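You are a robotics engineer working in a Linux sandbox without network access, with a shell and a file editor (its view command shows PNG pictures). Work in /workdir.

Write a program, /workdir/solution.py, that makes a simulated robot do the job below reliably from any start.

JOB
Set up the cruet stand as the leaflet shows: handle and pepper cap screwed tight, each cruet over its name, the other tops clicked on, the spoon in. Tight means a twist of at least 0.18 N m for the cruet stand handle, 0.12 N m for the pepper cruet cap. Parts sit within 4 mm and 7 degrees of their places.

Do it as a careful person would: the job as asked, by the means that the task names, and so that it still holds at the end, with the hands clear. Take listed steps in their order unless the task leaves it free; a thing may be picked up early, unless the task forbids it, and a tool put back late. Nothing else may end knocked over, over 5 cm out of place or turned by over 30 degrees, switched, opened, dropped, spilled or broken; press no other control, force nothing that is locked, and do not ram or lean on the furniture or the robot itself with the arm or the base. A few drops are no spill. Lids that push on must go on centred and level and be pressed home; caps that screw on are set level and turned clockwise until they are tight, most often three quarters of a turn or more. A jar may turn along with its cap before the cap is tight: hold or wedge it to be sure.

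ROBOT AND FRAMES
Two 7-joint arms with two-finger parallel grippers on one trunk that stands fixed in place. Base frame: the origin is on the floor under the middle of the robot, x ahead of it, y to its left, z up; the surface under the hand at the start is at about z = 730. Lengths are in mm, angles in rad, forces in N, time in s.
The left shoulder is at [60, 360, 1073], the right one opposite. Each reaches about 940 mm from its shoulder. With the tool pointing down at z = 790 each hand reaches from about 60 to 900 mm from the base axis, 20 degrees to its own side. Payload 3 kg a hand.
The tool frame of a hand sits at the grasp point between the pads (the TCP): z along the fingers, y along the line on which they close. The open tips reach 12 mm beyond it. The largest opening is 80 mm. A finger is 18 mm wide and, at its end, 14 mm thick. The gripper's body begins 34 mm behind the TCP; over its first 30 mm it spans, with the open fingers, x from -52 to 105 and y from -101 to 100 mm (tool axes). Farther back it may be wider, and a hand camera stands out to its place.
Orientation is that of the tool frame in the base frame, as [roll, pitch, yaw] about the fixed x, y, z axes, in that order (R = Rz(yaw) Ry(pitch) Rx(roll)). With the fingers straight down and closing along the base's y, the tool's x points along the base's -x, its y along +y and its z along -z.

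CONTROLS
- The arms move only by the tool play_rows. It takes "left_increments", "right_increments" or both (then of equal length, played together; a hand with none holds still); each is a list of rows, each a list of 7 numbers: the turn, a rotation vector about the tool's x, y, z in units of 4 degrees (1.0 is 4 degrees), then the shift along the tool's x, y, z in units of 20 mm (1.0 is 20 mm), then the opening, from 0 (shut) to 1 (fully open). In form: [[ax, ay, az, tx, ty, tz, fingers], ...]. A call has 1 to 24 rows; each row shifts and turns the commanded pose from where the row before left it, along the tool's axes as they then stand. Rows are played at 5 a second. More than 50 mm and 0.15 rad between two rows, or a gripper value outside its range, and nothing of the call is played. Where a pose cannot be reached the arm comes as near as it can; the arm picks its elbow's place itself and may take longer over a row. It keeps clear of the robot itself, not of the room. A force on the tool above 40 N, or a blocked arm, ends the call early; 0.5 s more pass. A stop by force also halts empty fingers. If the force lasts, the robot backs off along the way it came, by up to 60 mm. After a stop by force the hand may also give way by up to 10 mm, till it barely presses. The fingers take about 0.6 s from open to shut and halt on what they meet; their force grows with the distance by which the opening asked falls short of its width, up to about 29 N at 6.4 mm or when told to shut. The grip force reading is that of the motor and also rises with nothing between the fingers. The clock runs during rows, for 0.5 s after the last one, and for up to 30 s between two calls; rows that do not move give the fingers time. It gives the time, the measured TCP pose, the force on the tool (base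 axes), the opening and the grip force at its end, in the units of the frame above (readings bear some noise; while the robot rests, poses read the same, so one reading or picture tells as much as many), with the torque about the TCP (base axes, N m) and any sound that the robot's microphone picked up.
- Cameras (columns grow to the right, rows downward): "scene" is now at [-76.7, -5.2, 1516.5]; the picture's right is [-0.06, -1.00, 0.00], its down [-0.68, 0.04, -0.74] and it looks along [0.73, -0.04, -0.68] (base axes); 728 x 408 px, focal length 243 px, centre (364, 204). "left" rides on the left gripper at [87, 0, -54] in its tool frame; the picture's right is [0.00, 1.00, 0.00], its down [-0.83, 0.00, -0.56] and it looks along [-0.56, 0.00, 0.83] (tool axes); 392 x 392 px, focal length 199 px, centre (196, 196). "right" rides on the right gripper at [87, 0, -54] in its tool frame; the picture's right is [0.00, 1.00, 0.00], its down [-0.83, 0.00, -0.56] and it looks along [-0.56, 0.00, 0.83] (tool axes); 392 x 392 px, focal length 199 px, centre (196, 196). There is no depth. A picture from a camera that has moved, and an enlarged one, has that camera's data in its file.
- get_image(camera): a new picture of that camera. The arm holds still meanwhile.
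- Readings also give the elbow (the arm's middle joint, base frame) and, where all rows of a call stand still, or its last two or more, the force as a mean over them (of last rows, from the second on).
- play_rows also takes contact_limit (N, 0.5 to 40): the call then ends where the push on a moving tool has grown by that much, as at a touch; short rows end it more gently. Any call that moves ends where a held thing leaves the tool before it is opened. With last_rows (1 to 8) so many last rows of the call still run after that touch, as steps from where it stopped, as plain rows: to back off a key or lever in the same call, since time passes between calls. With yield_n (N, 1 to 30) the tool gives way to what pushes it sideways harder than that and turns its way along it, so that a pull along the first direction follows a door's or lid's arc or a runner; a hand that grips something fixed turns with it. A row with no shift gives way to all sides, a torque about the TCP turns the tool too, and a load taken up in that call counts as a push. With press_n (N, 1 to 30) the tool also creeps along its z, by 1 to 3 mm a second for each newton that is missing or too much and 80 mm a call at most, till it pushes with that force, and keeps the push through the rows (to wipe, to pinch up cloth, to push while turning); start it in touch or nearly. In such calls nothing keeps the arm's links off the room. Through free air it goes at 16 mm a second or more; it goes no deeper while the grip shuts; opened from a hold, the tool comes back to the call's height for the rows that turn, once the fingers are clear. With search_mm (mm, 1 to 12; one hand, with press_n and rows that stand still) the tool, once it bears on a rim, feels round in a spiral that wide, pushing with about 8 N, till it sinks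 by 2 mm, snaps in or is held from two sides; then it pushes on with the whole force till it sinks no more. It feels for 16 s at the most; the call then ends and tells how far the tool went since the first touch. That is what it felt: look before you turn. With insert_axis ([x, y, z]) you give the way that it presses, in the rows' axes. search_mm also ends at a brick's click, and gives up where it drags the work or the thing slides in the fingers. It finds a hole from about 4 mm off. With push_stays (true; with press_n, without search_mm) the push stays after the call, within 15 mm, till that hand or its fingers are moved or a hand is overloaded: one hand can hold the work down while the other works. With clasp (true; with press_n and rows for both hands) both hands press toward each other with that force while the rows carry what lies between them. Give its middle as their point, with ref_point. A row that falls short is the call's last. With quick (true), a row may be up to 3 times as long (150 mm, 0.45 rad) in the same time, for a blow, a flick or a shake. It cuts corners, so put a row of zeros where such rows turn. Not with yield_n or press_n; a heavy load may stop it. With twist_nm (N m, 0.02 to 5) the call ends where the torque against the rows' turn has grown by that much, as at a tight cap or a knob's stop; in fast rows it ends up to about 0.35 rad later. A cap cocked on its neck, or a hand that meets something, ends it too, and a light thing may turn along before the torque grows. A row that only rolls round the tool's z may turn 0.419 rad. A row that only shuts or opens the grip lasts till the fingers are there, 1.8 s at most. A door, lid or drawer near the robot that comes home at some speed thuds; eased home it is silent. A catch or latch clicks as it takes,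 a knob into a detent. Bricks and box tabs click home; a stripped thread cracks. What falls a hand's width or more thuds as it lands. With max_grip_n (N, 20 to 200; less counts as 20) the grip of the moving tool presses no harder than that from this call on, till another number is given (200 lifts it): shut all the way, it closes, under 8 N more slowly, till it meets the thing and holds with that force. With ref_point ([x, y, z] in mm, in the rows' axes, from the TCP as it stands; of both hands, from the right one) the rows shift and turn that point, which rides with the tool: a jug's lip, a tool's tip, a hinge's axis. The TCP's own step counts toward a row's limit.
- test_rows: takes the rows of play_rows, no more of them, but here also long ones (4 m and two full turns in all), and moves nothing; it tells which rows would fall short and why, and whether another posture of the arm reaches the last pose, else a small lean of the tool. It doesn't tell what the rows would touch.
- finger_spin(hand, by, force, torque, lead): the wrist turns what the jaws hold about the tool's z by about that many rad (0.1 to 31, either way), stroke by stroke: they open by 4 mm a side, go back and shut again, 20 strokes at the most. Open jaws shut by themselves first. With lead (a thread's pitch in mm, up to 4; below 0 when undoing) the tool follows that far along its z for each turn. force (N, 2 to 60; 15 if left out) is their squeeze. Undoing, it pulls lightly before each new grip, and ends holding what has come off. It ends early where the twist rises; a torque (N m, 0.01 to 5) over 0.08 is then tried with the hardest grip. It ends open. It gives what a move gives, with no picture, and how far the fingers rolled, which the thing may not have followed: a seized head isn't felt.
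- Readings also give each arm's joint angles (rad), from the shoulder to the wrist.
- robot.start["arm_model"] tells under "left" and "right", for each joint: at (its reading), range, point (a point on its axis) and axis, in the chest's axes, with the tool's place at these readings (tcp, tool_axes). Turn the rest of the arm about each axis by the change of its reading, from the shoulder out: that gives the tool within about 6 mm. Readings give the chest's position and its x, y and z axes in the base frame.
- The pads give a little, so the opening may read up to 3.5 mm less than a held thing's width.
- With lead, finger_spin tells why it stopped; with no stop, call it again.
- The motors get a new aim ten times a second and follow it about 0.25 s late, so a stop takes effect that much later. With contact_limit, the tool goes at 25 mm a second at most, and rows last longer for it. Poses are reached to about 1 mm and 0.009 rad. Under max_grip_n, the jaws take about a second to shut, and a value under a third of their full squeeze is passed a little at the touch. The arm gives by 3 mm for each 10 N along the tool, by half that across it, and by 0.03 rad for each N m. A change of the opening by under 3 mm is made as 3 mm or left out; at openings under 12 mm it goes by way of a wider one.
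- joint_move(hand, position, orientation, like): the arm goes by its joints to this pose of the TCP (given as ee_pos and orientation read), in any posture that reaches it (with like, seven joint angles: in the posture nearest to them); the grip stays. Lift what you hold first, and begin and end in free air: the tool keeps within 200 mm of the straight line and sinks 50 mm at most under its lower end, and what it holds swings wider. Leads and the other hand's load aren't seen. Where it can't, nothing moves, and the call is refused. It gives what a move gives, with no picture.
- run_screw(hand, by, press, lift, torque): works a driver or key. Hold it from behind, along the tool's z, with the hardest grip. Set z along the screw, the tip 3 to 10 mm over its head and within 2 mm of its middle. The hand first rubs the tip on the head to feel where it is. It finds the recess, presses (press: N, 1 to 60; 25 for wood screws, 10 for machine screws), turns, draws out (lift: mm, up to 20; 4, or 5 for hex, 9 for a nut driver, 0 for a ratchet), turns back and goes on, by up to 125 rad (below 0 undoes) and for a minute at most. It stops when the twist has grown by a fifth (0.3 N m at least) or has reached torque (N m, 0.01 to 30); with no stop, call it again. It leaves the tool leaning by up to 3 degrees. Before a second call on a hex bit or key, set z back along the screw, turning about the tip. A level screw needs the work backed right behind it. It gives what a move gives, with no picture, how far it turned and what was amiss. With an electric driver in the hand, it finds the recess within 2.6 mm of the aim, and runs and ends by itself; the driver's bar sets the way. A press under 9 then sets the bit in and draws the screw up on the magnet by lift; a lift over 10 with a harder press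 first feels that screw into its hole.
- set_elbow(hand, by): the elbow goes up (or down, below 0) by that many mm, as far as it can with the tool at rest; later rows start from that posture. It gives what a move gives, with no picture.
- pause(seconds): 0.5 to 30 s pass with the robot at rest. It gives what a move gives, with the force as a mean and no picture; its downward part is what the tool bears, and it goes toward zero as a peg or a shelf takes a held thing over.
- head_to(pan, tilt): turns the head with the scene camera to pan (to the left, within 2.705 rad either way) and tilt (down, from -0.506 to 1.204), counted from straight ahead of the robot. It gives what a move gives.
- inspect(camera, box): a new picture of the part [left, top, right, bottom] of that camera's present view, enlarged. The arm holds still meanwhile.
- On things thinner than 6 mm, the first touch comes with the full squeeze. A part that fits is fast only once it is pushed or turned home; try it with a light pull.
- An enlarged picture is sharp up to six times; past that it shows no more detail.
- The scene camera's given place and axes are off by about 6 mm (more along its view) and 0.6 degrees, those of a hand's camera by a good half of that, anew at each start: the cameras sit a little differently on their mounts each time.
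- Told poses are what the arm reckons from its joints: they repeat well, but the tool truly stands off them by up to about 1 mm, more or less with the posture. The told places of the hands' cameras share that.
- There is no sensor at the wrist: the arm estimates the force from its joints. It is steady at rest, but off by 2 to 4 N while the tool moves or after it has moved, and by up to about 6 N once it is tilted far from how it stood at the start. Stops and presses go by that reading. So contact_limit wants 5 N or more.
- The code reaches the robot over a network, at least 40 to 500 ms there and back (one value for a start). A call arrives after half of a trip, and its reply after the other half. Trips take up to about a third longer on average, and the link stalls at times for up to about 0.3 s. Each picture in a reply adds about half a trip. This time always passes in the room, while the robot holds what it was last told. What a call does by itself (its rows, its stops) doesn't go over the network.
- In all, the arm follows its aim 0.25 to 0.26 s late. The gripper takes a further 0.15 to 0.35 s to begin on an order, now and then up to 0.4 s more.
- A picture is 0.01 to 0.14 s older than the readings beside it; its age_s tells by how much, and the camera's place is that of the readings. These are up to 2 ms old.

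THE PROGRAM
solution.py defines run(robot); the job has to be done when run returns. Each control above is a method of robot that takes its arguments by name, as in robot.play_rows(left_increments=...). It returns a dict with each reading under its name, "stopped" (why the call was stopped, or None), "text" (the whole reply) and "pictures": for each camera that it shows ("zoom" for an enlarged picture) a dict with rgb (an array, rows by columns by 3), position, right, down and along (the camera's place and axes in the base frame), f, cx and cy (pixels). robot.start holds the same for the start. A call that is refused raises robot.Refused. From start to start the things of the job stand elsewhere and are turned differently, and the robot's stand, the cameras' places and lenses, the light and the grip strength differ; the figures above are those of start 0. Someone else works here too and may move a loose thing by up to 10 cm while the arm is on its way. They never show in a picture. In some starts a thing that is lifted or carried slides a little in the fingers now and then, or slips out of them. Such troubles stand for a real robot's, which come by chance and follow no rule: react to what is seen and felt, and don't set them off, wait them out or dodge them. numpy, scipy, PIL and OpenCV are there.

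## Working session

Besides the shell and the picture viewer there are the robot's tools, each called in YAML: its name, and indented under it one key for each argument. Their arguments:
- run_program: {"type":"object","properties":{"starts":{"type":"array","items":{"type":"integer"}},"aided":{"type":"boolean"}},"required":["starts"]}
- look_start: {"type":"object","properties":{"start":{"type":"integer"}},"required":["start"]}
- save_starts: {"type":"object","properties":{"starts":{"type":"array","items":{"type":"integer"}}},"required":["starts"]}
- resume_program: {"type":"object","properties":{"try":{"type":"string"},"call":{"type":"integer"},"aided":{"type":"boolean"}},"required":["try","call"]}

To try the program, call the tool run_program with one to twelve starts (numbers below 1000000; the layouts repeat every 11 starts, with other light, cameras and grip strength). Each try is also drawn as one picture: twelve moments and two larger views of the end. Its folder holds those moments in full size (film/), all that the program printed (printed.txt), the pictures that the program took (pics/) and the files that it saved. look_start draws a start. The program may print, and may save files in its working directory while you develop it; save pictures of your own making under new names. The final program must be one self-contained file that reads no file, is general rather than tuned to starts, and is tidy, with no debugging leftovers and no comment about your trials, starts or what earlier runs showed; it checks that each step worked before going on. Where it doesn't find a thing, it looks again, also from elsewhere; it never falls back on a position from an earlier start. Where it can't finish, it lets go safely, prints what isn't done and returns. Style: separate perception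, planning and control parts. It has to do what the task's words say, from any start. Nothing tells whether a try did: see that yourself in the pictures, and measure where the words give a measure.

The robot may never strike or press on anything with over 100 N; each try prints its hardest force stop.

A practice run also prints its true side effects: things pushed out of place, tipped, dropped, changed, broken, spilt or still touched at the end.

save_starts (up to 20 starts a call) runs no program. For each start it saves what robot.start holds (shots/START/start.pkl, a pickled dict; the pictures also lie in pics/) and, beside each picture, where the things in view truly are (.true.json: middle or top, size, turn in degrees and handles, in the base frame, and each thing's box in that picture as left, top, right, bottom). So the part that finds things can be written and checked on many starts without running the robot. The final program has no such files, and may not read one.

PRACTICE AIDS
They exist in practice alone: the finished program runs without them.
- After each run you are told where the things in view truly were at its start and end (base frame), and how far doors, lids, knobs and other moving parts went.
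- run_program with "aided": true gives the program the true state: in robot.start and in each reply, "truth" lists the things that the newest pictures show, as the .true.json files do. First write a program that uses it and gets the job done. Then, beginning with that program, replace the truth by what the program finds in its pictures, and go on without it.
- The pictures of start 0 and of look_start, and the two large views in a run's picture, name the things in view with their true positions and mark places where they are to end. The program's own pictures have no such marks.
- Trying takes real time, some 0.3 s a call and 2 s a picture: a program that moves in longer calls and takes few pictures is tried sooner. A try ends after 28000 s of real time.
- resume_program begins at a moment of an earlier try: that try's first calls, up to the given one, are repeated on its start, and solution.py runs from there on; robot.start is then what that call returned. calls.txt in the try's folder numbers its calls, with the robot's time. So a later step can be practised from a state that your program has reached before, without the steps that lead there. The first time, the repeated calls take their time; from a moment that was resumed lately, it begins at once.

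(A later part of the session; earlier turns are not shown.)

```bash
cd /workdir; python3 -c "
import json
for s in range(20):
    seen={}
    for c in ['scene','left','right']:
        d=json.load(open(f'shots/{s}/pics/000_{c}.true.json'))
        if s==0 and c=='scene': print(type(d))
        it = d if isinstance(d,list) else d.get('things')
        for t in it: seen[t['name']]=t
    print('start',s)
    if s<13:
      for n,t in sorted(seen.items()): print('   ',{k:v for k,v in t.items() if k!='box'})
" | cut -c1-220 | head -190
```

```text
<class 'dict'>
start 0
    {'name': 'cruet ring frame', 'centre': [839.0, -381.0, 752.0], 'size': [104.0, 104.0, 21.0], 'yaw': 88.0, 'tilt': 0, 'foot_top_z': [742.0, 763.0]}
    {'name': 'cruet stand base', 'centre': [741.0, -47.0, 782.0], 'size': [148.0, 148.0, 80.0], 'yaw': -91.0, 'tilt': 0, 'foot_top_z': [742.0, 822.0]}
    {'name': 'cruet stand handle', 'centre': [665.0, -277.0, 749.0], 'size': [48.0, 18.0, 115.0], 'yaw': 36.0, 'tilt': 92, 'foot_top_z': [735.0, 763.0]}
    {'name': 'green baize board', 'centre': [741.0, -47.0, 758.0], 'size': [740.0, 300.0, 56.0], 'yaw': -91.0, 'tilt': 0, 'foot_top_z': [730.0, 786.0]}
    {'name': 'mustard cruet', 'centre': [870.0, -26.0, 774.0], 'size': [38.0, 38.0, 64.0], 'yaw': 7.0, 'tilt': 0, 'foot_top_z': [742.0, 806.0]}
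    {'name': 'mustard cruet lid', 'centre': [603.0, -395.0, 750.0], 'size': [38.0, 38.0, 16.0], 'yaw': -141.0, 'tilt': 0, 'foot_top_z': [742.0, 758.0]}
    {'name': 'mustard spoon', 'centre': [851.0, -253.0, 751.0], 'size': [17.0, 17.0, 68.0], 'yaw': -92.0, 'tilt': 95, 'foot_top_z': [739.0, 764.0]}
    {'name': 'oil cruet', 'centre': [793.0, 218.0, 784.0], 'size': [38.0, 38.0, 84.0], 'yaw': -1.0, 'tilt': 0, 'foot_top_z': [742.0, 826.0]}
    {'name': 'oil stopper', 'centre': [705.0, 306.0, 752.0], 'size': [23.0, 23.0, 37.0], 'yaw': 164.0, 'tilt': 82, 'foot_top_z': [737.0, 768.0]}
    {'name': 'pepper cruet', 'centre': [873.0, 84.0, 777.0], 'size': [38.0, 38.0, 70.0], 'yaw': 131.0, 'tilt': 0, 'foot_top_z': [742.0, 812.0]}
    {'name': 'pepper cruet cap', 'centre': [753.0, -216.0, 755.0], 'size': [34.0, 34.0, 26.0], 'yaw': 173.0, 'tilt': 0, 'foot_top_z': [742.0, 768.0]}
    {'name': 'vinegar cruet', 'centre': [622.0, 205.0, 784.0], 'size': [38.0, 38.0, 84.0], 'yaw': -77.0, 'tilt': 0, 'foot_top_z': [742.0, 826.0]}
    {'name': 'vinegar stopper', 'centre': [765.0, 67.0, 752.0], 'size': [21.0, 21.0, 43.0], 'yaw': -2.0, 'tilt': 91, 'foot_top_z': [740.0, 765.0]}
start 1
    {'name': 'cruet ring frame', 'centre': [876.0, -281.0, 752.0], 'size': [104.0, 104.0, 21.0], 'yaw': -63.0, 'tilt': 0, 'foot_top_z': [742.0, 763.0]}
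    {'name': 'cruet stand base', 'centre': [758.0, 14.0, 782.0], 'size': [148.0, 148.0, 80.0], 'yaw': -87.0, 'tilt': 0, 'foot_top_z': [742.0, 822.0]}
    {'name': 'cruet stand handle', 'centre': [805.0, -170.0, 749.0], 'size': [48.0, 18.0, 115.0], 'yaw': -13.0, 'tilt': 92, 'foot_top_z': [735.0, 763.0]}
    {'name': 'green baize board', 'centre': [758.0, 14.0, 758.0], 'size': [740.0, 300.0, 56.0], 'yaw': -87.0, 'tilt': 0, 'foot_top_z': [730.0, 786.0]}
    {'name': 'mustard cruet', 'centre': [886.0, 91.0, 774.0], 'size': [38.0, 38.0, 64.0], 'yaw': 139.0, 'tilt': 0, 'foot_top_z': [742.0, 806.0]}
    {'name': 'mustard cruet lid', 'centre': [638.0, -153.0, 750.0], 'size': [38.0, 38.0, 16.0], 'yaw': 84.0, 'tilt': 0, 'foot_top_z': [742.0, 758.0]}
    {'name': 'mustard spoon', 'centre': [766.0, -240.0, 751.0], 'size': [17.0, 17.0, 68.0], 'yaw': -153.0, 'tilt': 95, 'foot_top_z': [739.0, 764.0]}
    {'name': 'oil cruet', 'centre': [683.0, 438.0, 747.0], 'size': [38.0, 38.0, 84.0], 'yaw': 9.0, 'tilt': 92, 'foot_top_z': [720.0, 774.0]}
    {'name': 'oil stopper', 'centre': [630.0, 352.0, 752.0], 'size': [23.0, 23.0, 37.0], 'yaw': 63.0, 'tilt': 82, 'foot_top_z': [737.0, 768.0]}
    {'name': 'pepper cruet', 'centre': [878.0, -8.0, 777.0], 'size': [38.0, 38.0, 70.0], 'yaw': -109.0, 'tilt': 0, 'foot_top_z': [742.0, 812.0]}
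    {'name': 'pepper cruet cap', 'centre': [660.0, -314.0, 755.0], 'size': [34.0, 34.0, 26.0], 'yaw': 96.0, 'tilt': 0, 'foot_top_z': [742.0, 768.0]}
    {'name': 'vinegar cruet', 'centre': [754.0, 251.0, 784.0], 'size': [38.0, 38.0, 84.0], 'yaw': 121.0, 'tilt': 0, 'foot_top_z': [742.0, 826.0]}
    {'name': 'vinegar stopper', 'centre': [700.0, 136.0, 752.0], 'size': [21.0, 21.0, 43.0], 'yaw': 90.0, 'tilt': 91, 'foot_top_z': [741.0, 764.0]}
start 2
    {'name': 'cruet ring frame', 'centre': [783.0, -241.0, 752.0], 'size': [104.0, 104.0, 21.0], 'yaw': -143.0, 'tilt': 0, 'foot_top_z': [742.0, 763.0]}
    {'name': 'cruet stand base', 'centre': [725.0, 91.0, 782.0], 'size': [148.0, 148.0, 80.0], 'yaw': -90.0, 'tilt': 0, 'foot_top_z': [742.0, 822.0]}
    {'name': 'cruet stand handle', 'centre': [677.0, -177.0, 749.0], 'size': [48.0, 18.0, 115.0], 'yaw': 95.0, 'tilt': 92, 'foot_top_z': [735.0, 763.0]}
    {'name': 'green baize board', 'centre': [725.0, 91.0, 758.0], 'size': [740.0, 300.0, 56.0], 'yaw': -90.0, 'tilt': 0, 'foot_top_z': [730.0, 786.0]}
    {'name': 'mustard cruet', 'centre': [916.0, 256.0, 755.0], 'size': [38.0, 38.0, 64.0], 'yaw': 85.0, 'tilt': 78, 'foot_top_z': [723.0, 786.0]}
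    {'name': 'mustard cruet lid', 'centre': [882.0, -68.0, 746.0], 'size': [38.0, 38.0, 16.0], 'yaw': -102.0, 'tilt': 54, 'foot_top_z': [722.0, 771.0]}
    {'name': 'mustard spoon', 'centre': [625.0, -69.0, 751.0], 'size': [17.0, 17.0, 68.0], 'yaw': 53.0, 'tilt': 95, 'foot_top_z': [739.0, 764.0]}
    {'name': 'oil cruet', 'centre': [844.0, 43.0, 784.0], 'size': [38.0, 38.0, 84.0], 'yaw': 103.0, 'tilt': 0, 'foot_top_z': [742.0, 826.0]}
    {'name': 'oil stopper', 'centre': [610.0, 251.0, 752.0], 'size': [23.0, 23.0, 37.0], 'yaw': 103.0, 'tilt': 82, 'foot_top_z': [737.0, 768.0]}
    {'name': 'pepper cruet', 'centre': [783.0, 421.0, 777.0], 'size': [38.0, 38.0, 70.0], 'yaw': -152.0, 'tilt': 0, 'foot_top_z': [742.0, 812.0]}
    {'name': 'pepper cruet cap', 'centre': [698.0, -96.0, 755.0], 'size': [34.0, 34.0, 26.0], 'yaw': -156.0, 'tilt': 0, 'foot_top_z': [742.0, 768.0]}
    {'name': 'vinegar cruet', 'centre': [735.0, 331.0, 784.0], 'size': [38.0, 38.0, 84.0], 'yaw': 99.0, 'tilt': 0, 'foot_top_z': [742.0, 826.0]}
    {'name': 'vinegar stopper', 'centre': [767.0, 191.0, 752.0], 'size': [21.0, 21.0, 43.0], 'yaw': 171.0, 'tilt': 91, 'foot_top_z': [740.0, 765.0]}
start 3
    {'name': 'cruet ring frame', 'centre': [838.0, -301.0, 752.0], 'size': [104.0, 104.0, 21.0], 'yaw': -107.0, 'tilt': 0, 'foot_top_z': [742.0, 763.0]}
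    {'name': 'cruet stand base', 'centre': [745.0, 40.0, 782.0], 'size': [148.0, 148.0, 80.0], 'yaw': -90.0, 'tilt': 0, 'foot_top_z': [742.0, 822.0]}
    {'name': 'cruet stand handle', 'centre': [901.0, -158.0, 745.0], 'size': [48.0, 18.0, 115.0], 'yaw': 133.0, 'tilt': 102, 'foot_top_z': [722.0, 768.0]}
    {'name': 'green baize board', 'centre': [745.0, 40.0, 758.0], 'size': [740.0, 300.0, 56.0], 'yaw': -90.0, 'tilt': 0, 'foot_top_z': [730.0, 786.0]}
    {'name': 'mustard cruet', 'centre': [789.0, 341.0, 774.0], 'size': [38.0, 38.0, 64.0], 'yaw': -179.0, 'tilt': 0, 'foot_top_z': [742.0, 806.0]}
    {'name': 'mustard cruet lid', 'centre': [718.0, -296.0, 750.0], 'size': [38.0, 38.0, 16.0], 'yaw': 123.0, 'tilt': 0, 'foot_top_z': [742.0, 758.0]}
    {'name': 'mustard spoon', 'centre': [779.0, -145.0, 751.0], 'size': [17.0, 17.0, 68.0], 'yaw': -63.0, 'tilt': 95, 'foot_top_z': [739.0, 764.0]}
    {'name': 'oil cruet', 'centre': [763.0, 271.0, 784.0], 'size': [38.0, 38.0, 84.0], 'yaw': 169.0, 'tilt': 0, 'foot_top_z': [742.0, 826.0]}
    {'name': 'oil stopper', 'centre': [636.0, 104.0, 752.0], 'size': [23.0, 23.0, 37.0], 'yaw': -135.0, 'tilt': 82, 'foot_top_z': [737.0, 768.0]}
    {'name': 'pepper cruet', 'centre': [850.0, 394.0, 777.0], 'size': [38.0, 38.0, 70.0], 'yaw': -144.0, 'tilt': 0, 'foot_top_z': [742.0, 812.0]}
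    {'name': 'pepper cruet cap', 'centre': [719.0, -201.0, 755.0], 'size': [34.0, 34.0, 26.0], 'yaw': 6.0, 'tilt': 0, 'foot_top_z': [742.0, 768.0]}
    {'name': 'vinegar cruet', 'centre': [659.0, 330.0, 784.0], 'size': [38.0, 38.0, 84.0], 'yaw': -105.0, 'tilt': 0, 'foot_top_z': [742.0, 826.0]}
    {'name': 'vinegar stopper', 'centre': [701.0, 165.0, 752.0], 'size': [21.0, 21.0, 43.0], 'yaw': -25.0, 'tilt': 91, 'foot_top_z': [740.0, 765.0]}
start 4
    {'name': 'cruet ring frame', 'centre': [816.0, -262.0, 752.0], 'size': [104.0, 104.0, 21.0], 'yaw': 103.0, 'tilt': 0, 'foot_top_z': [742.0, 763.0]}
    {'name': 'cruet stand base', 'centre': [745.0, 40.0, 782.0], 'size': [148.0, 148.0, 80.0], 'yaw': -90.0, 'tilt': 0, 'foot_top_z': [742.0, 822.0]}
    {'name': 'cruet stand handle', 'centre': [870.0, -158.0, 749.0], 'size': [48.0, 18.0, 115.0], 'yaw': 50.0, 'tilt': 92, 'foot_top_z': [734.0, 764.0]}
    {'name': 'green baize board', 'centre': [745.0, 40.0, 758.0], 'size': [740.0, 300.0, 56.0], 'yaw': -90.0, 'tilt': 0, 'foot_top_z': [730.0, 786.0]}
    {'name': 'mustard cruet', 'centre': [797.0, 233.0, 774.0], 'size': [38.0, 38.0, 64.0], 'yaw': 47.0, 'tilt': 0, 'foot_top_z': [742.0, 806.0]}
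    {'name': 'mustard cruet lid', 'centre': [756.0, -146.0, 750.0], 'size': [38.0, 38.0, 16.0], 'yaw': 144.0, 'tilt': 0, 'foot_top_z': [742.0, 758.0]}
    {'name': 'mustard spoon', 'centre': [621.0, -177.0, 751.0], 'size': [17.0, 17.0, 68.0], 'yaw': 74.0, 'tilt': 95, 'foot_top_z': [739.0, 764.0]}
    {'name': 'oil cruet', 'centre': [953.0, 232.0, 754.0], 'size': [38.0, 38.0, 84.0], 'yaw': 96.0, 'tilt': 83, 'foot_top_z': [722.0, 786.0]}
    {'name': 'oil stopper', 'centre': [622.0, 340.0, 752.0], 'size': [23.0, 23.0, 37.0], 'yaw': 64.0, 'tilt': 82, 'foot_top_z': [737.0, 768.0]}
    {'name': 'pepper cruet', 'centre': [780.0, 463.0, 749.0], 'size': [38.0, 38.0, 70.0], 'yaw': -180.0, 'tilt': 90, 'foot_top_z': [722.0, 776.0]}
    {'name': 'pepper cruet cap', 'centre': [702.0, -302.0, 755.0], 'size': [34.0, 34.0, 26.0], 'yaw': 164.0, 'tilt': 0, 'foot_top_z': [742.0, 768.0]}
    {'name': 'vinegar cruet', 'centre': [682.0, 349.0, 784.0], 'size': [38.0, 38.0, 84.0], 'yaw': 145.0, 'tilt': 0, 'foot_top_z': [742.0, 826.0]}
    {'name': 'vinegar stopper', 'centre': [789.0, 175.0, 752.0], 'size': [21.0, 21.0, 43.0], 'yaw': 51.0, 'tilt': 91, 'foot_top_z': [740.0, 765.0]}
start 5
    {'name': 'cruet ring frame', 'centre': [851.0, -201.0, 752.0], 'size': [104.0, 104.0, 21.0], 'yaw': 49.0, 'tilt': 0, 'foot_top_z': [742.0, 763.0]}
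    {'name': 'cruet stand base', 'centre': [736.0, 112.0, 782.0], 'size': [148.0, 148.0, 80.0], 'yaw': -89.0, 'tilt': 0, 'foot_top_z': [742.0, 822.0]}
    {'name': 'cruet stand handle', 'centre': [643.0, -57.0, 749.0], 'size': [48.0, 18.0, 115.0], 'yaw': 7.0, 'tilt': 92, 'foot_top_z': [735.0, 763.0]}
    {'name': 'green baize board', 'centre': [736.0, 112.0, 758.0], 'size': [740.0, 300.0, 56.0], 'yaw': -89.0, 'tilt': 0, 'foot_top_z': [730.0, 786.0]}
    {'name': 'mustard cruet', 'centre': [852.0, 240.0, 774.0], 'size': [38.0, 38.0, 64.0], 'yaw': -42.0, 'tilt': 0, 'foot_top_z': [742.0, 806.0]}
    {'name': 'mustard cruet lid', 'centre': [774.0, -34.0, 750.0], 'size': [38.0, 38.0, 16.0], 'yaw': 54.0, 'tilt': 0, 'foot_top_z': [742.0, 758.0]}
    {'name': 'mustard spoon', 'centre': [726.0, -219.0, 751.0], 'size': [17.0, 17.0, 68.0], 'yaw': -131.0, 'tilt': 95, 'foot_top_z': [739.0, 764.0]}
    {'name': 'oil cruet', 'centre': [849.0, 112.0, 784.0], 'size': [38.0, 38.0, 84.0], 'yaw': -95.0, 'tilt': 0, 'foot_top_z': [742.0, 826.0]}
    {'name': 'oil stopper', 'centre': [613.0, 178.0, 752.0], 'size': [23.0, 23.0, 37.0], 'yaw': -160.0, 'tilt': 82, 'foot_top_z': [737.0, 768.0]}
    {'name': 'pepper cruet', 'centre': [875.0, 393.0, 777.0], 'size': [38.0, 38.0, 70.0], 'yaw': -122.0, 'tilt': 0, 'foot_top_z': [742.0, 812.0]}
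    {'name': 'pepper cruet cap', 'centre': [632.0, -174.0, 755.0], 'size': [34.0, 34.0, 26.0], 'yaw': 50.0, 'tilt': 0, 'foot_top_z': [742.0, 768.0]}
    {'name': 'vinegar cruet', 'centre': [664.0, 443.0, 784.0], 'size': [38.0, 38.0, 84.0], 'yaw': 152.0, 'tilt': 0, 'foot_top_z': [742.0, 826.0]}
    {'name': 'vinegar stopper', 'centre': [738.0, 219.0, 752.0], 'size': [21.0, 21.0, 43.0], 'yaw': 2.0, 'tilt': 91, 'foot_top_z': [740.0, 765.0]}
start 6
    {'name': 'cruet ring frame', 'centre': [863.0, -224.0, 752.0], 'size': [104.0, 104.0, 21.0], 'yaw': 160.0, 'tilt': 0, 'foot_top_z': [742.0, 763.0]}
    {'name': 'cruet stand base', 'centre': [745.0, 40.0, 782.0], 'size': [148.0, 148.0, 80.0], 'yaw': -90.0, 'tilt': 0, 'foot_top_z': [742.0, 822.0]}
    {'name': 'cruet stand handle', 'centre': [761.0, -128.0, 749.0], 'size': [48.0, 18.0, 115.0], 'yaw': 92.0, 'tilt': 92, 'foot_top_z': [735.0, 763.0]}
    {'name': 'green baize board', 'centre': [745.0, 40.0, 758.0], 'size': [740.0, 300.0, 56.0], 'yaw': -90.0, 'tilt': 0, 'foot_top_z': [730.0, 786.0]}
    {'name': 'mustard cruet', 'centre': [882.0, 240.0, 774.0], 'size': [38.0, 38.0, 64.0], 'yaw': 25.0, 'tilt': 0, 'foot_top_z': [742.0, 806.0]}
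    {'name': 'mustard cruet lid', 'centre': [624.0, -150.0, 750.0], 'size': [38.0, 38.0, 16.0], 'yaw': -78.0, 'tilt': 0, 'foot_top_z': [742.0, 758.0]}
    {'name': 'mustard spoon', 'centre': [747.0, -134.0, 756.0], 'size': [17.0, 17.0, 68.0], 'yaw': 143.0, 'tilt': 103, 'foot_top_z': [739.0, 772.0]}
    {'name': 'oil cruet', 'centre': [796.0, 218.0, 784.0], 'size': [38.0, 38.0, 84.0], 'yaw': -117.0, 'tilt': 0, 'foot_top_z': [742.0, 826.0]}
    {'name': 'oil stopper', 'centre': [637.0, 178.0, 752.0], 'size': [23.0, 23.0, 37.0], 'yaw': 84.0, 'tilt': 82, 'foot_top_z': [737.0, 768.0]}
    {'name': 'pepper cruet', 'centre': [821.0, 473.0, 748.0], 'size': [38.0, 38.0, 70.0], 'yaw': -3.0, 'tilt': 91, 'foot_top_z': [721.0, 776.0]}
    {'name': 'pepper cruet cap', 'centre': [715.0, -221.0, 755.0], 'size': [34.0, 34.0, 26.0], 'yaw': 51.0, 'tilt': 0, 'foot_top_z': [742.0, 768.0]}
    {'name': 'vinegar cruet', 'centre': [647.0, 344.0, 784.0], 'size': [38.0, 38.0, 84.0], 'yaw': 23.0, 'tilt': 0, 'foot_top_z': [742.0, 826.0]}
    {'name': 'vinegar stopper', 'centre': [715.0, 162.0, 752.0], 'size': [21.0, 21.0, 43.0], 'yaw': 29.0, 'tilt': 91, 'foot_top_z': [740.0, 765.0]}
start 7
    {'name': 'cruet ring frame', 'centre': [871.0, -182.0, 752.0], 'size': [104.0, 104.0, 21.0], 'yaw': -95.0, 'tilt': 0, 'foot_top_z': [742.0, 763.0]}
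    {'name': 'cruet stand base', 'centre': [745.0, 40.0, 782.0], 'size': [148.0, 148.0, 80.0], 'yaw': -90.0, 'tilt': 0, 'foot_top_z': [742.0, 822.0]}
    {'name': 'cruet stand handle', 'centre': [614.0, -200.0, 749.0], 'size': [48.0, 18.0, 115.0], 'yaw': -92.0, 'tilt': 92, 'foot_top_z': [734.0, 764.0]}
    {'name': 'green baize board', 'centre': [745.0, 40.0, 758.0], 'size': [740.0, 300.0, 56.0], 'yaw': -90.0, 'tilt': 0, 'foot_top_z': [730.0, 786.0]}
    {'name': 'mustard cruet', 'centre': [890.0, 96.0, 774.0], 'size': [38.0, 38.0, 64.0], 'yaw': -70.0, 'tilt': 0, 'foot_top_z': [742.0, 806.0]}
    {'name': 'mustard cruet lid', 'centre': [686.0, -226.0, 750.0], 'size': [38.0, 38.0, 16.0], 'yaw': -138.0, 'tilt': 0, 'foot_top_z': [742.0, 758.0]}
    {'name': 'mustard spoon', 'centre': [632.0, -273.0, 751.0], 'size': [17.0, 17.0, 68.0], 'yaw': -107.0, 'tilt': 95, 'foot_top_z': [739.0, 764.0]}
    {'name': 'oil cruet', 'centre': [872.0, 253.0, 784.0], 'size': [38.0, 38.0, 84.0], 'yaw': 96.0, 'tilt': 0, 'foot_top_z': [742.0, 826.0]}
    {'name': 'oil stopper', 'centre': [629.0, -2.0, 752.0], 'size': [23.0, 23.0, 37.0], 'yaw': -21.0, 'tilt': 82, 'foot_top_z': [737.0, 768.0]}
    {'name': 'pepper cruet', 'centre': [795.0, 234.0, 777.0], 'size': [38.0, 38.0, 70.0], 'yaw': 60.0, 'tilt': 0, 'foot_top_z': [742.0, 812.0]}
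    {'name': 'pepper cruet cap', 'centre': [720.0, -305.0, 755.0], 'size': [34.0, 34.0, 26.0], 'yaw': 131.0, 'tilt': 0, 'foot_top_z': [742.0, 768.0]}
    {'name': 'vinegar cruet', 'centre': [746.0, 315.0, 784.0], 'size': [38.0, 38.0, 84.0], 'yaw': -170.0, 'tilt': 0, 'foot_top_z': [742.0, 826.0]}
    {'name': 'vinegar stopper', 'centre': [714.0, 192.0, 752.0], 'size': [21.0, 21.0, 43.0], 'yaw': -1.0, 'tilt': 91, 'foot_top_z': [740.0, 765.0]}
start 8
    {'name': 'cruet ring frame', 'centre': [785.0, -186.0, 752.0], 'size': [104.0, 104.0, 21.0], 'yaw': 174.0, 'tilt': 0, 'foot_top_z': [742.0, 763.0]}
    {'name': 'cruet stand base', 'centre': [745.0, 40.0, 782.0], 'size': [148.0, 148.0, 80.0], 'yaw': -90.0, 'tilt': 0, 'foot_top_z': [742.0, 822.0]}
    {'name': 'cruet stand handle', 'centre': [617.0, -270.0, 749.0], 'size': [48.0, 18.0, 115.0], 'yaw': 150.0, 'tilt': 92, 'foot_top_z': [735.0, 763.0]}
    {'name': 'green baize board', 'centre': [745.0, 40.0, 758.0], 'size': [740.0, 300.0, 56.0], 'yaw': -90.0, 'tilt': 0, 'foot_top_z': [730.0, 786.0]}
    {'name': 'mustard cruet', 'centre': [880.0, 380.0, 774.0], 'size': [38.0, 38.0, 64.0], 'yaw': 82.0, 'tilt': 0, 'foot_top_z': [742.0, 806.0]}
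    {'name': 'mustard cruet lid', 'centre': [626.0, -128.0, 750.0], 'size': [38.0, 38.0, 16.0], 'yaw': 78.0, 'tilt': 0, 'foot_top_z': [742.0, 758.0]}
    {'name': 'mustard spoon', 'centre': [674.0, -162.0, 751.0], 'size': [17.0, 17.0, 68.0], 'yaw': -155.0, 'tilt': 95, 'foot_top_z': [739.0, 764.0]}
    {'name': 'oil cruet', 'centre': [798.0, 400.0, 784.0], 'size': [38.0, 38.0, 84.0], 'yaw': 116.0, 'tilt': 0, 'foot_top_z': [742.0, 826.0]}
    {'name': 'oil stopper', 'centre': [731.0, 363.0, 752.0], 'size': [23.0, 23.0, 37.0], 'yaw': -85.0, 'tilt': 82, 'foot_top_z': [737.0, 768.0]}
    {'name': 'pepper cruet', 'centre': [884.0, 44.0, 777.0], 'size': [38.0, 38.0, 70.0], 'yaw': 126.0, 'tilt': 0, 'foot_top_z': [742.0, 812.0]}
    {'name': 'pepper cruet cap', 'centre': [738.0, -315.0, 755.0], 'size': [34.0, 34.0, 26.0], 'yaw': -105.0, 'tilt': 0, 'foot_top_z': [742.0, 768.0]}
    {'name': 'vinegar cruet', 'centre': [543.0, 227.0, 747.0], 'size': [38.0, 38.0, 84.0], 'yaw': -95.0, 'tilt': 92, 'foot_top_z': [720.0, 774.0]}
    {'name': 'vinegar stopper', 'centre': [716.0, 197.0, 752.0], 'size': [21.0, 21.0, 43.0], 'yaw': 9.0, 'tilt': 91, 'foot_top_z': [740.0, 765.0]}
start 9
    {'name': 'cruet ring frame', 'centre': [855.0, -362.0, 752.0], 'size': [104.0, 104.0, 21.0], 'yaw': -162.0, 'tilt': 0, 'foot_top_z': [742.0, 763.0]}
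    {'name': 'cruet stand base', 'centre': [746.0, -86.0, 782.0], 'size': [148.0, 148.0, 80.0], 'yaw': -89.0, 'tilt': 0, 'foot_top_z': [742.0, 822.0]}
    {'name': 'cruet stand handle', 'centre': [640.0, -408.0, 749.0], 'size': [48.0, 18.0, 115.0], 'yaw': 173.0, 'tilt': 92, 'foot_top_z': [735.0, 763.0]}
    {'name': 'green baize board', 'centre': [746.0, -86.0, 758.0], 'size': [740.0, 300.0, 56.0], 'yaw': -89.0, 'tilt': 0, 'foot_top_z': [730.0, 786.0]}
    {'name': 'mustard cruet', 'centre': [887.0, 242.0, 774.0], 'size': [38.0, 38.0, 64.0], 'yaw': -154.0, 'tilt': 0, 'foot_top_z': [742.0, 806.0]}
    {'name': 'mustard cruet lid', 'centre': [687.0, -237.0, 751.0], 'size': [38.0, 38.0, 16.0], 'yaw': -89.0, 'tilt': 0, 'foot_top_z': [743.0, 759.0]}
    {'name': 'mustard spoon', 'centre': [635.0, -260.0, 751.0], 'size': [17.0, 17.0, 68.0], 'yaw': -76.0, 'tilt': 95, 'foot_top_z': [739.0, 764.0]}
    {'name': 'oil cruet', 'centre': [793.0, 221.0, 784.0], 'size': [38.0, 38.0, 84.0], 'yaw': 104.0, 'tilt': 0, 'foot_top_z': [742.0, 826.0]}
    {'name': 'oil stopper', 'centre': [622.0, 164.0, 752.0], 'size': [23.0, 23.0, 37.0], 'yaw': -102.0, 'tilt': 82, 'foot_top_z': [737.0, 768.0]}
    {'name': 'pepper cruet', 'centre': [885.0, 81.0, 777.0], 'size': [38.0, 38.0, 70.0], 'yaw': -5.0, 'tilt': 0, 'foot_top_z': [742.0, 812.0]}
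    {'name': 'pepper cruet cap', 'centre': [739.0, -318.0, 755.0], 'size': [34.0, 34.0, 26.0], 'yaw': -18.0, 'tilt': 0, 'foot_top_z': [742.0, 768.0]}
    {'name': 'vinegar cruet', 'centre': [537.0, -10.0, 749.0], 'size': [38.0, 38.0, 84.0], 'yaw': 90.0, 'tilt': 90, 'foot_top_z': [723.0, 774.0]}
    {'name': 'vinegar stopper', 'centre': [752.0, 30.0, 752.0], 'size': [21.0, 21.0, 43.0], 'yaw': 2.0, 'tilt': 91, 'foot_top_z': [740.0, 765.0]}
start 10
    {'name': 'cruet ring frame', 'centre': [795.0, -358.0, 752.0], 'size': [104.0, 104.0, 21.0], 'yaw': 3.0, 'tilt': 0, 'foot_top_z': [742.0, 763.0]}
    {'name': 'cruet stand base', 'centre': [745.0, -10.0, 782.0], 'size': [148.0, 148.0, 80.0], 'yaw': -90.0, 'tilt': 0, 'foot_top_z': [742.0, 822.0]}
    {'name': 'cruet stand handle', 'centre': [826.0, -185.0, 749.0], 'size': [48.0, 18.0, 115.0], 'yaw': 2.0, 'tilt': 92, 'foot_top_z': [735.0, 763.0]}
    {'name': 'green baize board', 'centre': [745.0, -10.0, 758.0], 'size': [740.0, 300.0, 56.0], 'yaw': -90.0, 'tilt': 0, 'foot_top_z': [730.0, 786.0]}
    {'name': 'mustard cruet', 'centre': [768.0, 277.0, 774.0], 'size': [38.0, 38.0, 64.0], 'yaw': -52.0, 'tilt': 0, 'foot_top_z': [742.0, 806.0]}
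    {'name': 'mustard cruet lid', 'centre': [907.0, -186.0, 744.0], 'size': [38.0, 38.0, 16.0], 'yaw': -121.0, 'tilt': 34, 'foot_top_z': [722.0, 765.0]}
    {'name': 'mustard spoon', 'centre': [619.0, -333.0, 751.0], 'size': [17.0, 17.0, 68.0], 'yaw': -126.0, 'tilt': 95, 'foot_top_z': [739.0, 764.0]}
    {'name': 'oil cruet', 'centre': [882.0, 257.0, 784.0], 'size': [38.0, 38.0, 84.0], 'yaw': -143.0, 'tilt': 0, 'foot_top_z': [742.0, 826.0]}
    {'name': 'oil stopper', 'centre': [616.0, 254.0, 752.0], 'size': [23.0, 23.0, 37.0], 'yaw': 86.0, 'tilt': 82, 'foot_top_z': [737.0, 768.0]}
    {'name': 'pepper cruet', 'centre': [894.0, -39.0, 777.0], 'size': [38.0, 38.0, 70.0], 'yaw': 168.0, 'tilt': 0, 'foot_top_z': [742.0, 812.0]}
    {'name': 'pepper cruet cap', 'centre': [624.0, -214.0, 755.0], 'size': [34.0, 34.0, 26.0], 'yaw': 54.0, 'tilt': 0, 'foot_top_z': [742.0, 768.0]}
    {'name': 'vinegar cruet', 'centre': [627.0, 133.0, 784.0], 'size': [38.0, 38.0, 84.0], 'yaw': -146.0, 'tilt': 0, 'foot_top_z': [742.0, 826.0]}
    {'name': 'vinegar stopper', 'centre': [763.0, 102.0, 752.0], 'size': [21.0, 21.0, 43.0], 'yaw': -95.0, 'tilt': 91, 'foot_top_z': [740.0, 765.0]}
start 11
    {'name': 'cruet ring frame', 'centre': [839.0, -381.0, 752.0], 'size': [104.0, 104.0, 21.0], 'yaw': 88.0, 'tilt': 0, 'foot_top_z': [742.0, 763.0]}
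    {'name': 'cruet stand base', 'centre': [741.0, -47.0, 782.0], 'size': [148.0, 148.0, 80.0], 'yaw': -91.0, 'tilt': 0, 'foot_top_z': [742.0, 822.0]}
    {'name': 'cruet stand handle', 'centre': [665.0, -277.0, 749.0], 'size': [48.0, 18.0, 115.0], 'yaw': 36.0, 'tilt': 92, 'foot_top_z': [735.0, 763.0]}
    {'name': 'green baize board', 'centre': [741.0, -47.0, 758.0], 'size': [740.0, 300.0, 56.0], 'yaw': -91.0, 'tilt': 0, 'foot_top_z': [730.0, 786.0]}
    {'name': 'mustard cruet', 'centre': [870.0, -26.0, 774.0], 'size': [38.0, 38.0, 64.0], 'yaw': 7.0, 'tilt': 0, 'foot_top_z': [742.0, 806.0]}
    {'name': 'mustard cruet lid', 'centre': [603.0, -395.0, 750.0], 'size': [38.0, 38.0, 16.0], 'yaw': -141.0, 'tilt': 0, 'foot_top_z': [742.0, 758.0]}
    {'name': 'mustard spoon', 'centre': [851.0, -253.0, 751.0], 'size': [17.0, 17.0, 68.0], 'yaw': -92.0, 'tilt': 95, 'foot_top_z': [739.0, 764.0]}
    {'name': 'oil cruet', 'centre': [793.0, 218.0, 784.0], 'size': [38.0, 38.0, 84.0], 'yaw': -1.0, 'tilt': 0, 'foot_top_z': [742.0, 826.0]}
    {'name': 'oil stopper', 'centre': [705.0, 306.0, 752.0], 'size': [23.0, 23.0, 37.0], 'yaw': 164.0, 'tilt': 82, 'foot_top_z': [737.0, 768.0]}
    {'name': 'pepper cruet', 'centre': [873.0, 84.0, 777.0], 'size': [38.0, 38.0, 70.0], 'yaw': 131.0, 'tilt': 0, 'foot_top_z': [742.0, 812.0]}
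    {'name': 'pepper cruet cap', 'centre': [753.0, -216.0, 755.0], 'size': [34.0, 34.0, 26.0], 'yaw': 173.0, 'tilt': 0, 'foot_top_z': [742.0, 768.0]}
    {'name': 'vinegar cruet', 'centre': [622.0, 205.0, 784.0], 'size': [38.0, 38.0, 84.0], 'yaw': -77.0, 'tilt': 0, 'foot_top_z': [742.0, 826.0]}
    {'name': 'vinegar stopper', 'centre': [765.0, 67.0, 752.0], 'size': [21.0, 21.0, 43.0], 'yaw': -2.0, 'tilt': 91, 'foot_top_z': [740.0, 765.0]}
start 12
    {'name': 'cruet ring frame', 'centre': [876.0, -281.0, 752.0], 'size': [104.0, 104.0, 21.0], 'yaw': -63.0, 'tilt': 0, 'foot_top_z': [742.0, 763.0]}
    {'name': 'cruet stand base', 'centre': [758.0, 14.0, 782.0], 'size': [148.0, 148.0, 80.0], 'yaw': -87.0, 'tilt': 0, 'foot_top_z': [742.0, 822.0]}
    {'name': 'cruet stand handle', 'centre': [805.0, -170.0, 749.0], 'size': [48.0, 18.0, 115.0], 'yaw': -13.0, 'tilt': 92, 'foot_top_z': [735.0, 763.0]}
    {'name': 'green baize board', 'centre': [758.0, 14.0, 758.0], 'size': [740.0, 300.0, 56.0], 'yaw': -87.0, 'tilt': 0, 'foot_top_z': [730.0, 786.0]}
    {'name': 'mustard cruet', 'centre': [886.0, 91.0, 774.0], 'size': [38.0, 38.0, 64.0], 'yaw': 139.0, 'tilt': 0, 'foot_top_z': [742.0, 806.0]}
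    {'name': 'mustard cruet lid', 'centre': [638.0, -153.0, 750.0], 'size': [38.0, 38.0, 16.0], 'yaw': 84.0, 'tilt': 0, 'foot_top_z': [742.0, 758.0]}
    {'name': 'mustard spoon', 'centre': [766.0, -240.0, 751.0], 'size': [17.0, 17.0, 68.0], 'yaw': -153.0, 'tilt': 95, 'foot_top_z': [739.0, 764.0]}
    {'name': 'oil cruet', 'centre': [683.0, 438.0, 747.0], 'size': [38.0, 38.0, 84.0], 'yaw': 9.0, 'tilt': 92, 'foot_top_z': [720.0, 774.0]}
    {'name': 'oil stopper', 'centre': [630.0, 352.0, 752.0], 'size': [23.0, 23.0, 37.0], 'yaw': 63.0, 'tilt': 82, 'foot_top_z': [737.0, 768.0]}
    {'name': 'pepper cruet', 'centre': [878.0, -8.0, 777.0], 'size': [38.0, 38.0, 70.0], 'yaw': -109.0, 'tilt': 0, 'foot_top_z': [742.0, 812.0]}
    {'name': 'pepper cruet cap', 'centre': [660.0, -314.0, 755.0], 'size': [34.0, 34.0, 26.0], 'yaw': 96.0, 'tilt': 0, 'foot_top_z': [742.0, 768.0]}
    {'name': 'vinegar cruet', 'centre': [754.0, 251.0, 784.0], 'size': [38.0, 38.0, 84.0], 'yaw': 121.0, 'tilt': 0, 'foot_top_z': [742.0, 826.0]}
    {'name': 'vinegar stopper', 'centre': [700.0, 136.0, 752.0], 'size': [21.0, 21.0, 43.0], 'yaw': 90.0, 'tilt': 91, 'foot_top_z': [741.0, 764.0]}
start 13
start 14
start 15
start 16
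start 17
start 18
start 19
```

```bash
cd /workdir; cat > solution.py <<'EOF'
import numpy as np
from scipy.spatial.transform import Rotation as Rot

def run(robot):
    print(robot.start.keys())
    r = robot.inspect(camera="scene", box=[300, 100, 421, 190])
    print(r["text"]); print({k:(v if k!='rgb' else v.shape) for k,v in r["pictures"]["zoom"].items()})
    r = robot.inspect(camera="scene", box=[265, 170, 460, 250])
    print({k:(v if k!='rgb' else v.shape) for k,v in r["pictures"]["zoom"].items()})
    r = robot.inspect(camera="right", box=[170, 230, 340, 392])
    print({k:(v if k!='rgb' else v.shape) for k,v in r["pictures"]["zoom"].items()})
    r = robot.inspect(camera="right", box=[60, 60, 260, 260])
    r = robot.inspect(camera="right", box=[240, 125, 340, 225])
    r = robot.play_rows(left_increments=[[0,0,0,0,0,0.1,1]])
    print(r["text"]); print(r.keys(), r["pictures"].keys())
    r = robot.test_rows(left_increments=[[0,0,0,-30,0,0.1,1]])
    print(r["text"]); print(r.keys())
    print([a for a in dir(robot) if not a.startswith('_')])
EOF
```

```text
(no output)
```

run_program:
  starts: [0]

```text
start 0: the program ran to its end; ended at 3 s after 7 calls; force stops 0; side effects: none; picture: runs/003_start0/film.png
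truly, at the start (base frame, mm): cruet stand base middle [741.0, -47.0, 782.0], turned -91.0 degrees; cruet ring frame middle [839.0, -381.0, 752.0], turned 88.0 degrees; oil cruet middle [793.0, 218.0, 784.0], turned -1.0 degrees; vinegar cruet middle [622.0, 205.0, 784.0], turned -77.0 degrees; pepper cruet middle [873.0, 84.0, 777.0], turned 131.0 degrees; mustard cruet middle [870.0, -26.0, 774.0], turned 7.0 degrees; mustard spoon middle [851.0, -253.0, 751.0], turned -92.0 degrees; cruet stand handle middle [665.0, -277.0, 749.0], turned 36.0 degrees; oil stopper middle [705.0, 306.0, 752.0], turned 164.0 degrees; vinegar stopper middle [765.0, 67.0, 752.0], turned -2.0 degrees; pepper cruet cap middle [753.0, -216.0, 755.0], turned 173.0 degrees; mustard cruet lid middle [603.0, -395.0, 750.0], turned -141.0 degrees; green baize board middle [741.0, -47.0, 758.0], turned -91.0 degrees
truly, at the end (base frame, mm): cruet stand base middle [741.0, -47.0, 782.0], turned -91.0 degrees; cruet ring frame middle [839.0, -381.0, 752.0], turned 88.0 degrees; oil cruet middle [793.0, 218.0, 784.0], turned -1.0 degrees; vinegar cruet middle [622.0, 205.0, 784.0], turned -77.0 degrees; pepper cruet middle [873.0, 84.0, 777.0], turned 131.0 degrees; mustard cruet middle [870.0, -26.0, 774.0], turned 7.0 degrees; mustard spoon middle [851.0, -253.0, 751.0], turned -92.0 degrees; cruet stand handle middle [665.0, -277.0, 749.0], turned 36.0 degrees; oil stopper middle [705.0, 306.0, 752.0], turned 164.0 degrees; vinegar stopper middle [765.0, 67.0, 752.0], turned -2.0 degrees; pepper cruet cap middle [753.0, -216.0, 755.0], turned 173.0 degrees; mustard cruet lid middle [603.0, -395.0, 750.0], turned -141.0 degrees; green baize board middle [741.0, -47.0, 758.0], turned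 -91.0 degrees
ht_moment', 'right_gripper_width', 'right_finger_force', 'right_joint angles', 'right_elbow', 'chest position', 'chest axes', 'head pan, tilt', 'pictures', 'arm_model'])
4.53 times; it has an f, cx and cy of its own
{'position': array([ -76.7,   -5.2, 1516.5]), 'right': array([-0.0602, -0.9982,  0.    ]), 'down': array([-0.676 ,  0.0408, -0.7357]), 'along': array([ 0.7344, -0.0443, -0.6773]), 'f': 1102.9, 'cx': 379.9, 'cy': 471.5, 'age_s': 0.027, 'rgb': (408, 728, 3)}
{'position': array([ -76.7,   -5.2, 1516.5]), 'right': array([-0.0602, -0.9982,  0.    ]), 'down': array([-0.676 ,  0.0408, -0.7357]), 'along': array([ 0.7344, -0.0443, -0.6773]), 'f': 908.3, 'cx': 369.6, 'cy': 181.6, 'age_s': 0.019, 'rgb': (408, 728, 3)}
{'position': array([ 565.3, -220.5, 1100.5]), 'right': array([-1.1e-03,  1.0e+00,  3.0e-04]), 'down': array([8.270e-01, 8.000e-04, 5.622e-01]), 'along': array([ 5.622e-01,  8.000e-04, -8.270e-01]), 'f': 458.9, 'cx': 60.0, 'cy': -60.0, 'age_s': 0.02, 'rgb': (392, 392, 3)}
clock: 2.8
left_ee_pos: [525.9, 251.6, 1058.6]
left_orientation: [-3.142, 0.0, 3.14]
left_ft_force: [-0.2, 0.3, 0.4]
left_moment: [-0.05, -0.03, -0.09]
left_gripper_width: 80.0
left_finger_force: 0.0
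left_joint angles: [0.126, -0.192, 0.099, 2.32, 0.021, 1.014, 0.211]
left_elbow: [79.2, 348.9, 1398.9]
right_ee_pos: [651.8, -220.5, 1046.7]
right_orientation: [-3.141, 0.0, -3.141]
right_ft_force: [0.0, 0.0, 0.1]
right_moment: [0.0, 0.0, 0.0]
right_gripper_width: 80.0
right_finger_force: 0.0
right_joint angles: [0.157, 0.201, 0.079, 1.871, -0.017, 1.07, 0.244]
right_elbow: [201.2, -331.1, 1366.0]
left joints allow a turn about the tool's z of: [3.84, -1.92]
chest position: [-0.1, -0.1, 1073.0]
chest axes: [[1.0, 0.0, 0.0], [0.0, 1.0, 0.0], [0.0, 0.0, 1.0]]
head pan, tilt: [-0.061, 0.744]
dict_keys(['stopped', 'text', 'clock', 'left_ee_pos', 'left_orientation', 'left_ft_force', 'left_moment', 'left_gripper_width', 'left_finger_force', 'left_joint angles', 'left_elbow', 'right_ee_pos', 'right_orientation', 'right_ft_force', 'right_moment', 'right_gripper_width', 'right_finger_force', 'right_joint angles', 'right_elbow', "left joints allow a turn about the tool's z of", 'chest position', 'chest axes', 'head pan, tilt', 'pictures']) dict_keys([])
left hand would fall short: row 1 (row 1: the arm is stretched; short by 292.0 mm and 0.0 rad; no clear posture reaches the last pose from here)
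dict_keys(['stopped', 'text', 'left hand would fall short', 'pictures'])
['Refused', 'start']
```

```bash
cd /workdir; ls -R runs/003_start0; cat runs/003_start0/calls.txt; cat runs/003_start0/pics/*zoom*.json | head -20
```

```text
runs/003_start0:
calls.txt
film
film.png
pics
printed.txt
solution.py

runs/003_start0/film:
00_0s.png
01_0s.png
02_0s.png
03_0s.png
04_0s.png
05_0s.png
06_3s.png
07_3s.png
08_3s.png
09_3s.png
10_3s.png
11_3s.png

runs/003_start0/pics:
000_left.json
000_left.png
000_right.json
000_right.png
000_scene.json
000_scene.png
001_zoom.json
001_zoom.png
002_zoom.json
002_zoom.png
003_zoom.json
003_zoom.png
004_zoom.json
004_zoom.png
005_zoom.json
005_zoom.png
1 0.2 s inspect
2 0.6 s inspect
3 0.9 s inspect
4 1.3 s inspect
5 1.7 s inspect
6 2.8 s play_rows
7 3.0 s test_rows
{"position": [-76.7, -5.2, 1516.5], "right": [-0.0602, -0.9982, 0.0], "down": [-0.676, 0.0408, -0.7357], "along": [0.7344, -0.0443, -0.6773], "f": 1102.9, "cx": 379.9, "cy": 471.5, "age_s": 0.027}{"position": [-76.7, -5.2, 1516.5], "right": [-0.0602, -0.9982, 0.0], "down": [-0.676, 0.0408, -0.7357], "along": [0.7344, -0.0443, -0.6773], "f": 908.3, "cx": 369.6, "cy": 181.6, "age_s": 0.019}{"position": [565.3, -220.5, 1100.5], "right": [-0.0011, 1.0, 0.0003], "down": [0.827, 0.0008, 0.5622], "along": [0.5622, 0.0008, -0.827], "f": 458.9, "cx": 60.0, "cy": -60.0, "age_s": 0.02}{"position": [565.3, -220.5, 1100.4], "right": [-0.001, 1.0, 0.0003], "down": [0.827, 0.0008, 0.5622], "along": [0.5622, 0.0008, -0.827], "f": 390.1, "cx": 266.6, "cy": 266.6, "age_s": 0.045}{"position": [565.3, -220.5, 1100.4], "right": [-0.0011, 1.0, 0.0003], "down": [0.827, 0.0008, 0.5622], "along": [0.5622, 0.0008, -0.827], "f": 780.1, "cx": -172.5, "cy": 278.3, "age_s": 0.05}
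```

View /workdir/runs/003_start0/film.png

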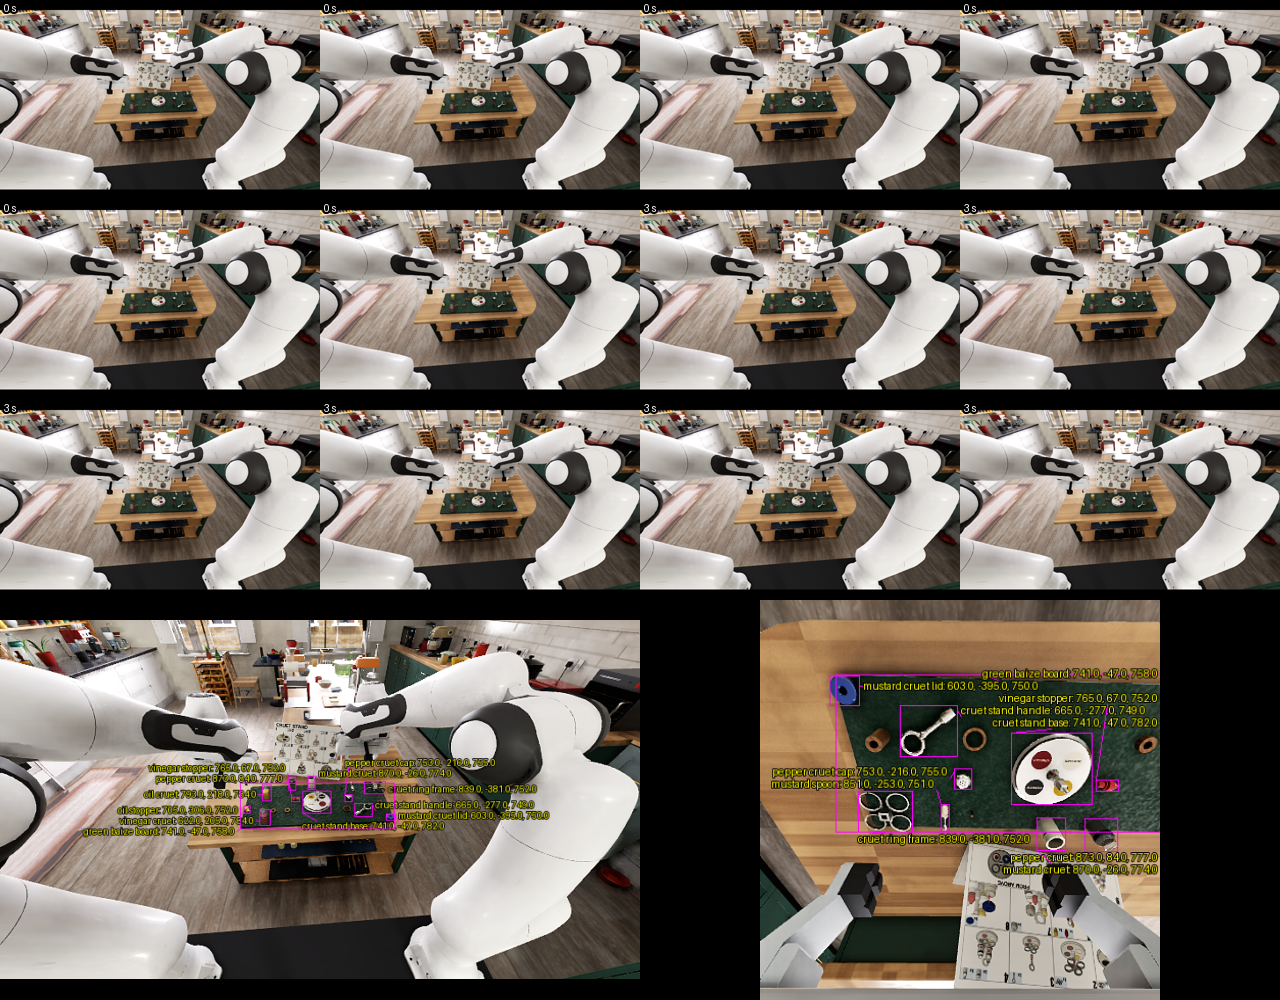

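```bash
cd /workdir; mkdir -p tmp; cat > mont.py <<'EOF'
#!/usr/bin/env python3
"""mont.py out cols scale files...  (rotate hand pictures with env ROT=1)"""
import sys, os, cv2, numpy as np
out, cols, sc = sys.argv[1], int(sys.argv[2]), float(sys.argv[3])
ims=[]
for f in sys.argv[4:]:
    im=cv2.imread(f)
    if os.environ.get('ROT') and im.shape[0]==im.shape[1]: im=im[::-1,::-1].copy()
    im=cv2.resize(im,None,fx=sc,fy=sc,interpolation=cv2.INTER_CUBIC if sc>1 else cv2.INTER_AREA)
    p=f.split('/')
    lab=os.path.basename(f)[:-4] if not os.environ.get('LONG') else '/'.join(p[-3:])[:-4].replace('/pics','')
    cv2.putText(im,lab,(3,12),0,0.42,(0,0,0),3); cv2.putText(im,lab,(3,12),0,0.42,(0,255,255),1)
    ims.append(im)
h=max(i.shape[0] for i in ims); w=max(i.shape[1] for i in ims)
rows=(len(ims)+cols-1)//cols
M=np.zeros((rows*h,cols*w,3),np.uint8)
for k,i in enumerate(ims):
    r,c=divmod(k,cols); M[r*h:r*h+i.shape[0],c*w:c*w+i.shape[1]]=i
cv2.imwrite(out,M)
EOF
chmod +x mont.py; P=runs/003_start0/pics; ./mont.py tmp/a.png 1 1.6 $P/001_zoom.png $P/002_zoom.png; ROT=1 ./mont.py tmp/b.png 3 1.5 $P/003_zoom.png $P/004_zoom.png $P/005_zoom.png
```

```text
(no output)
```

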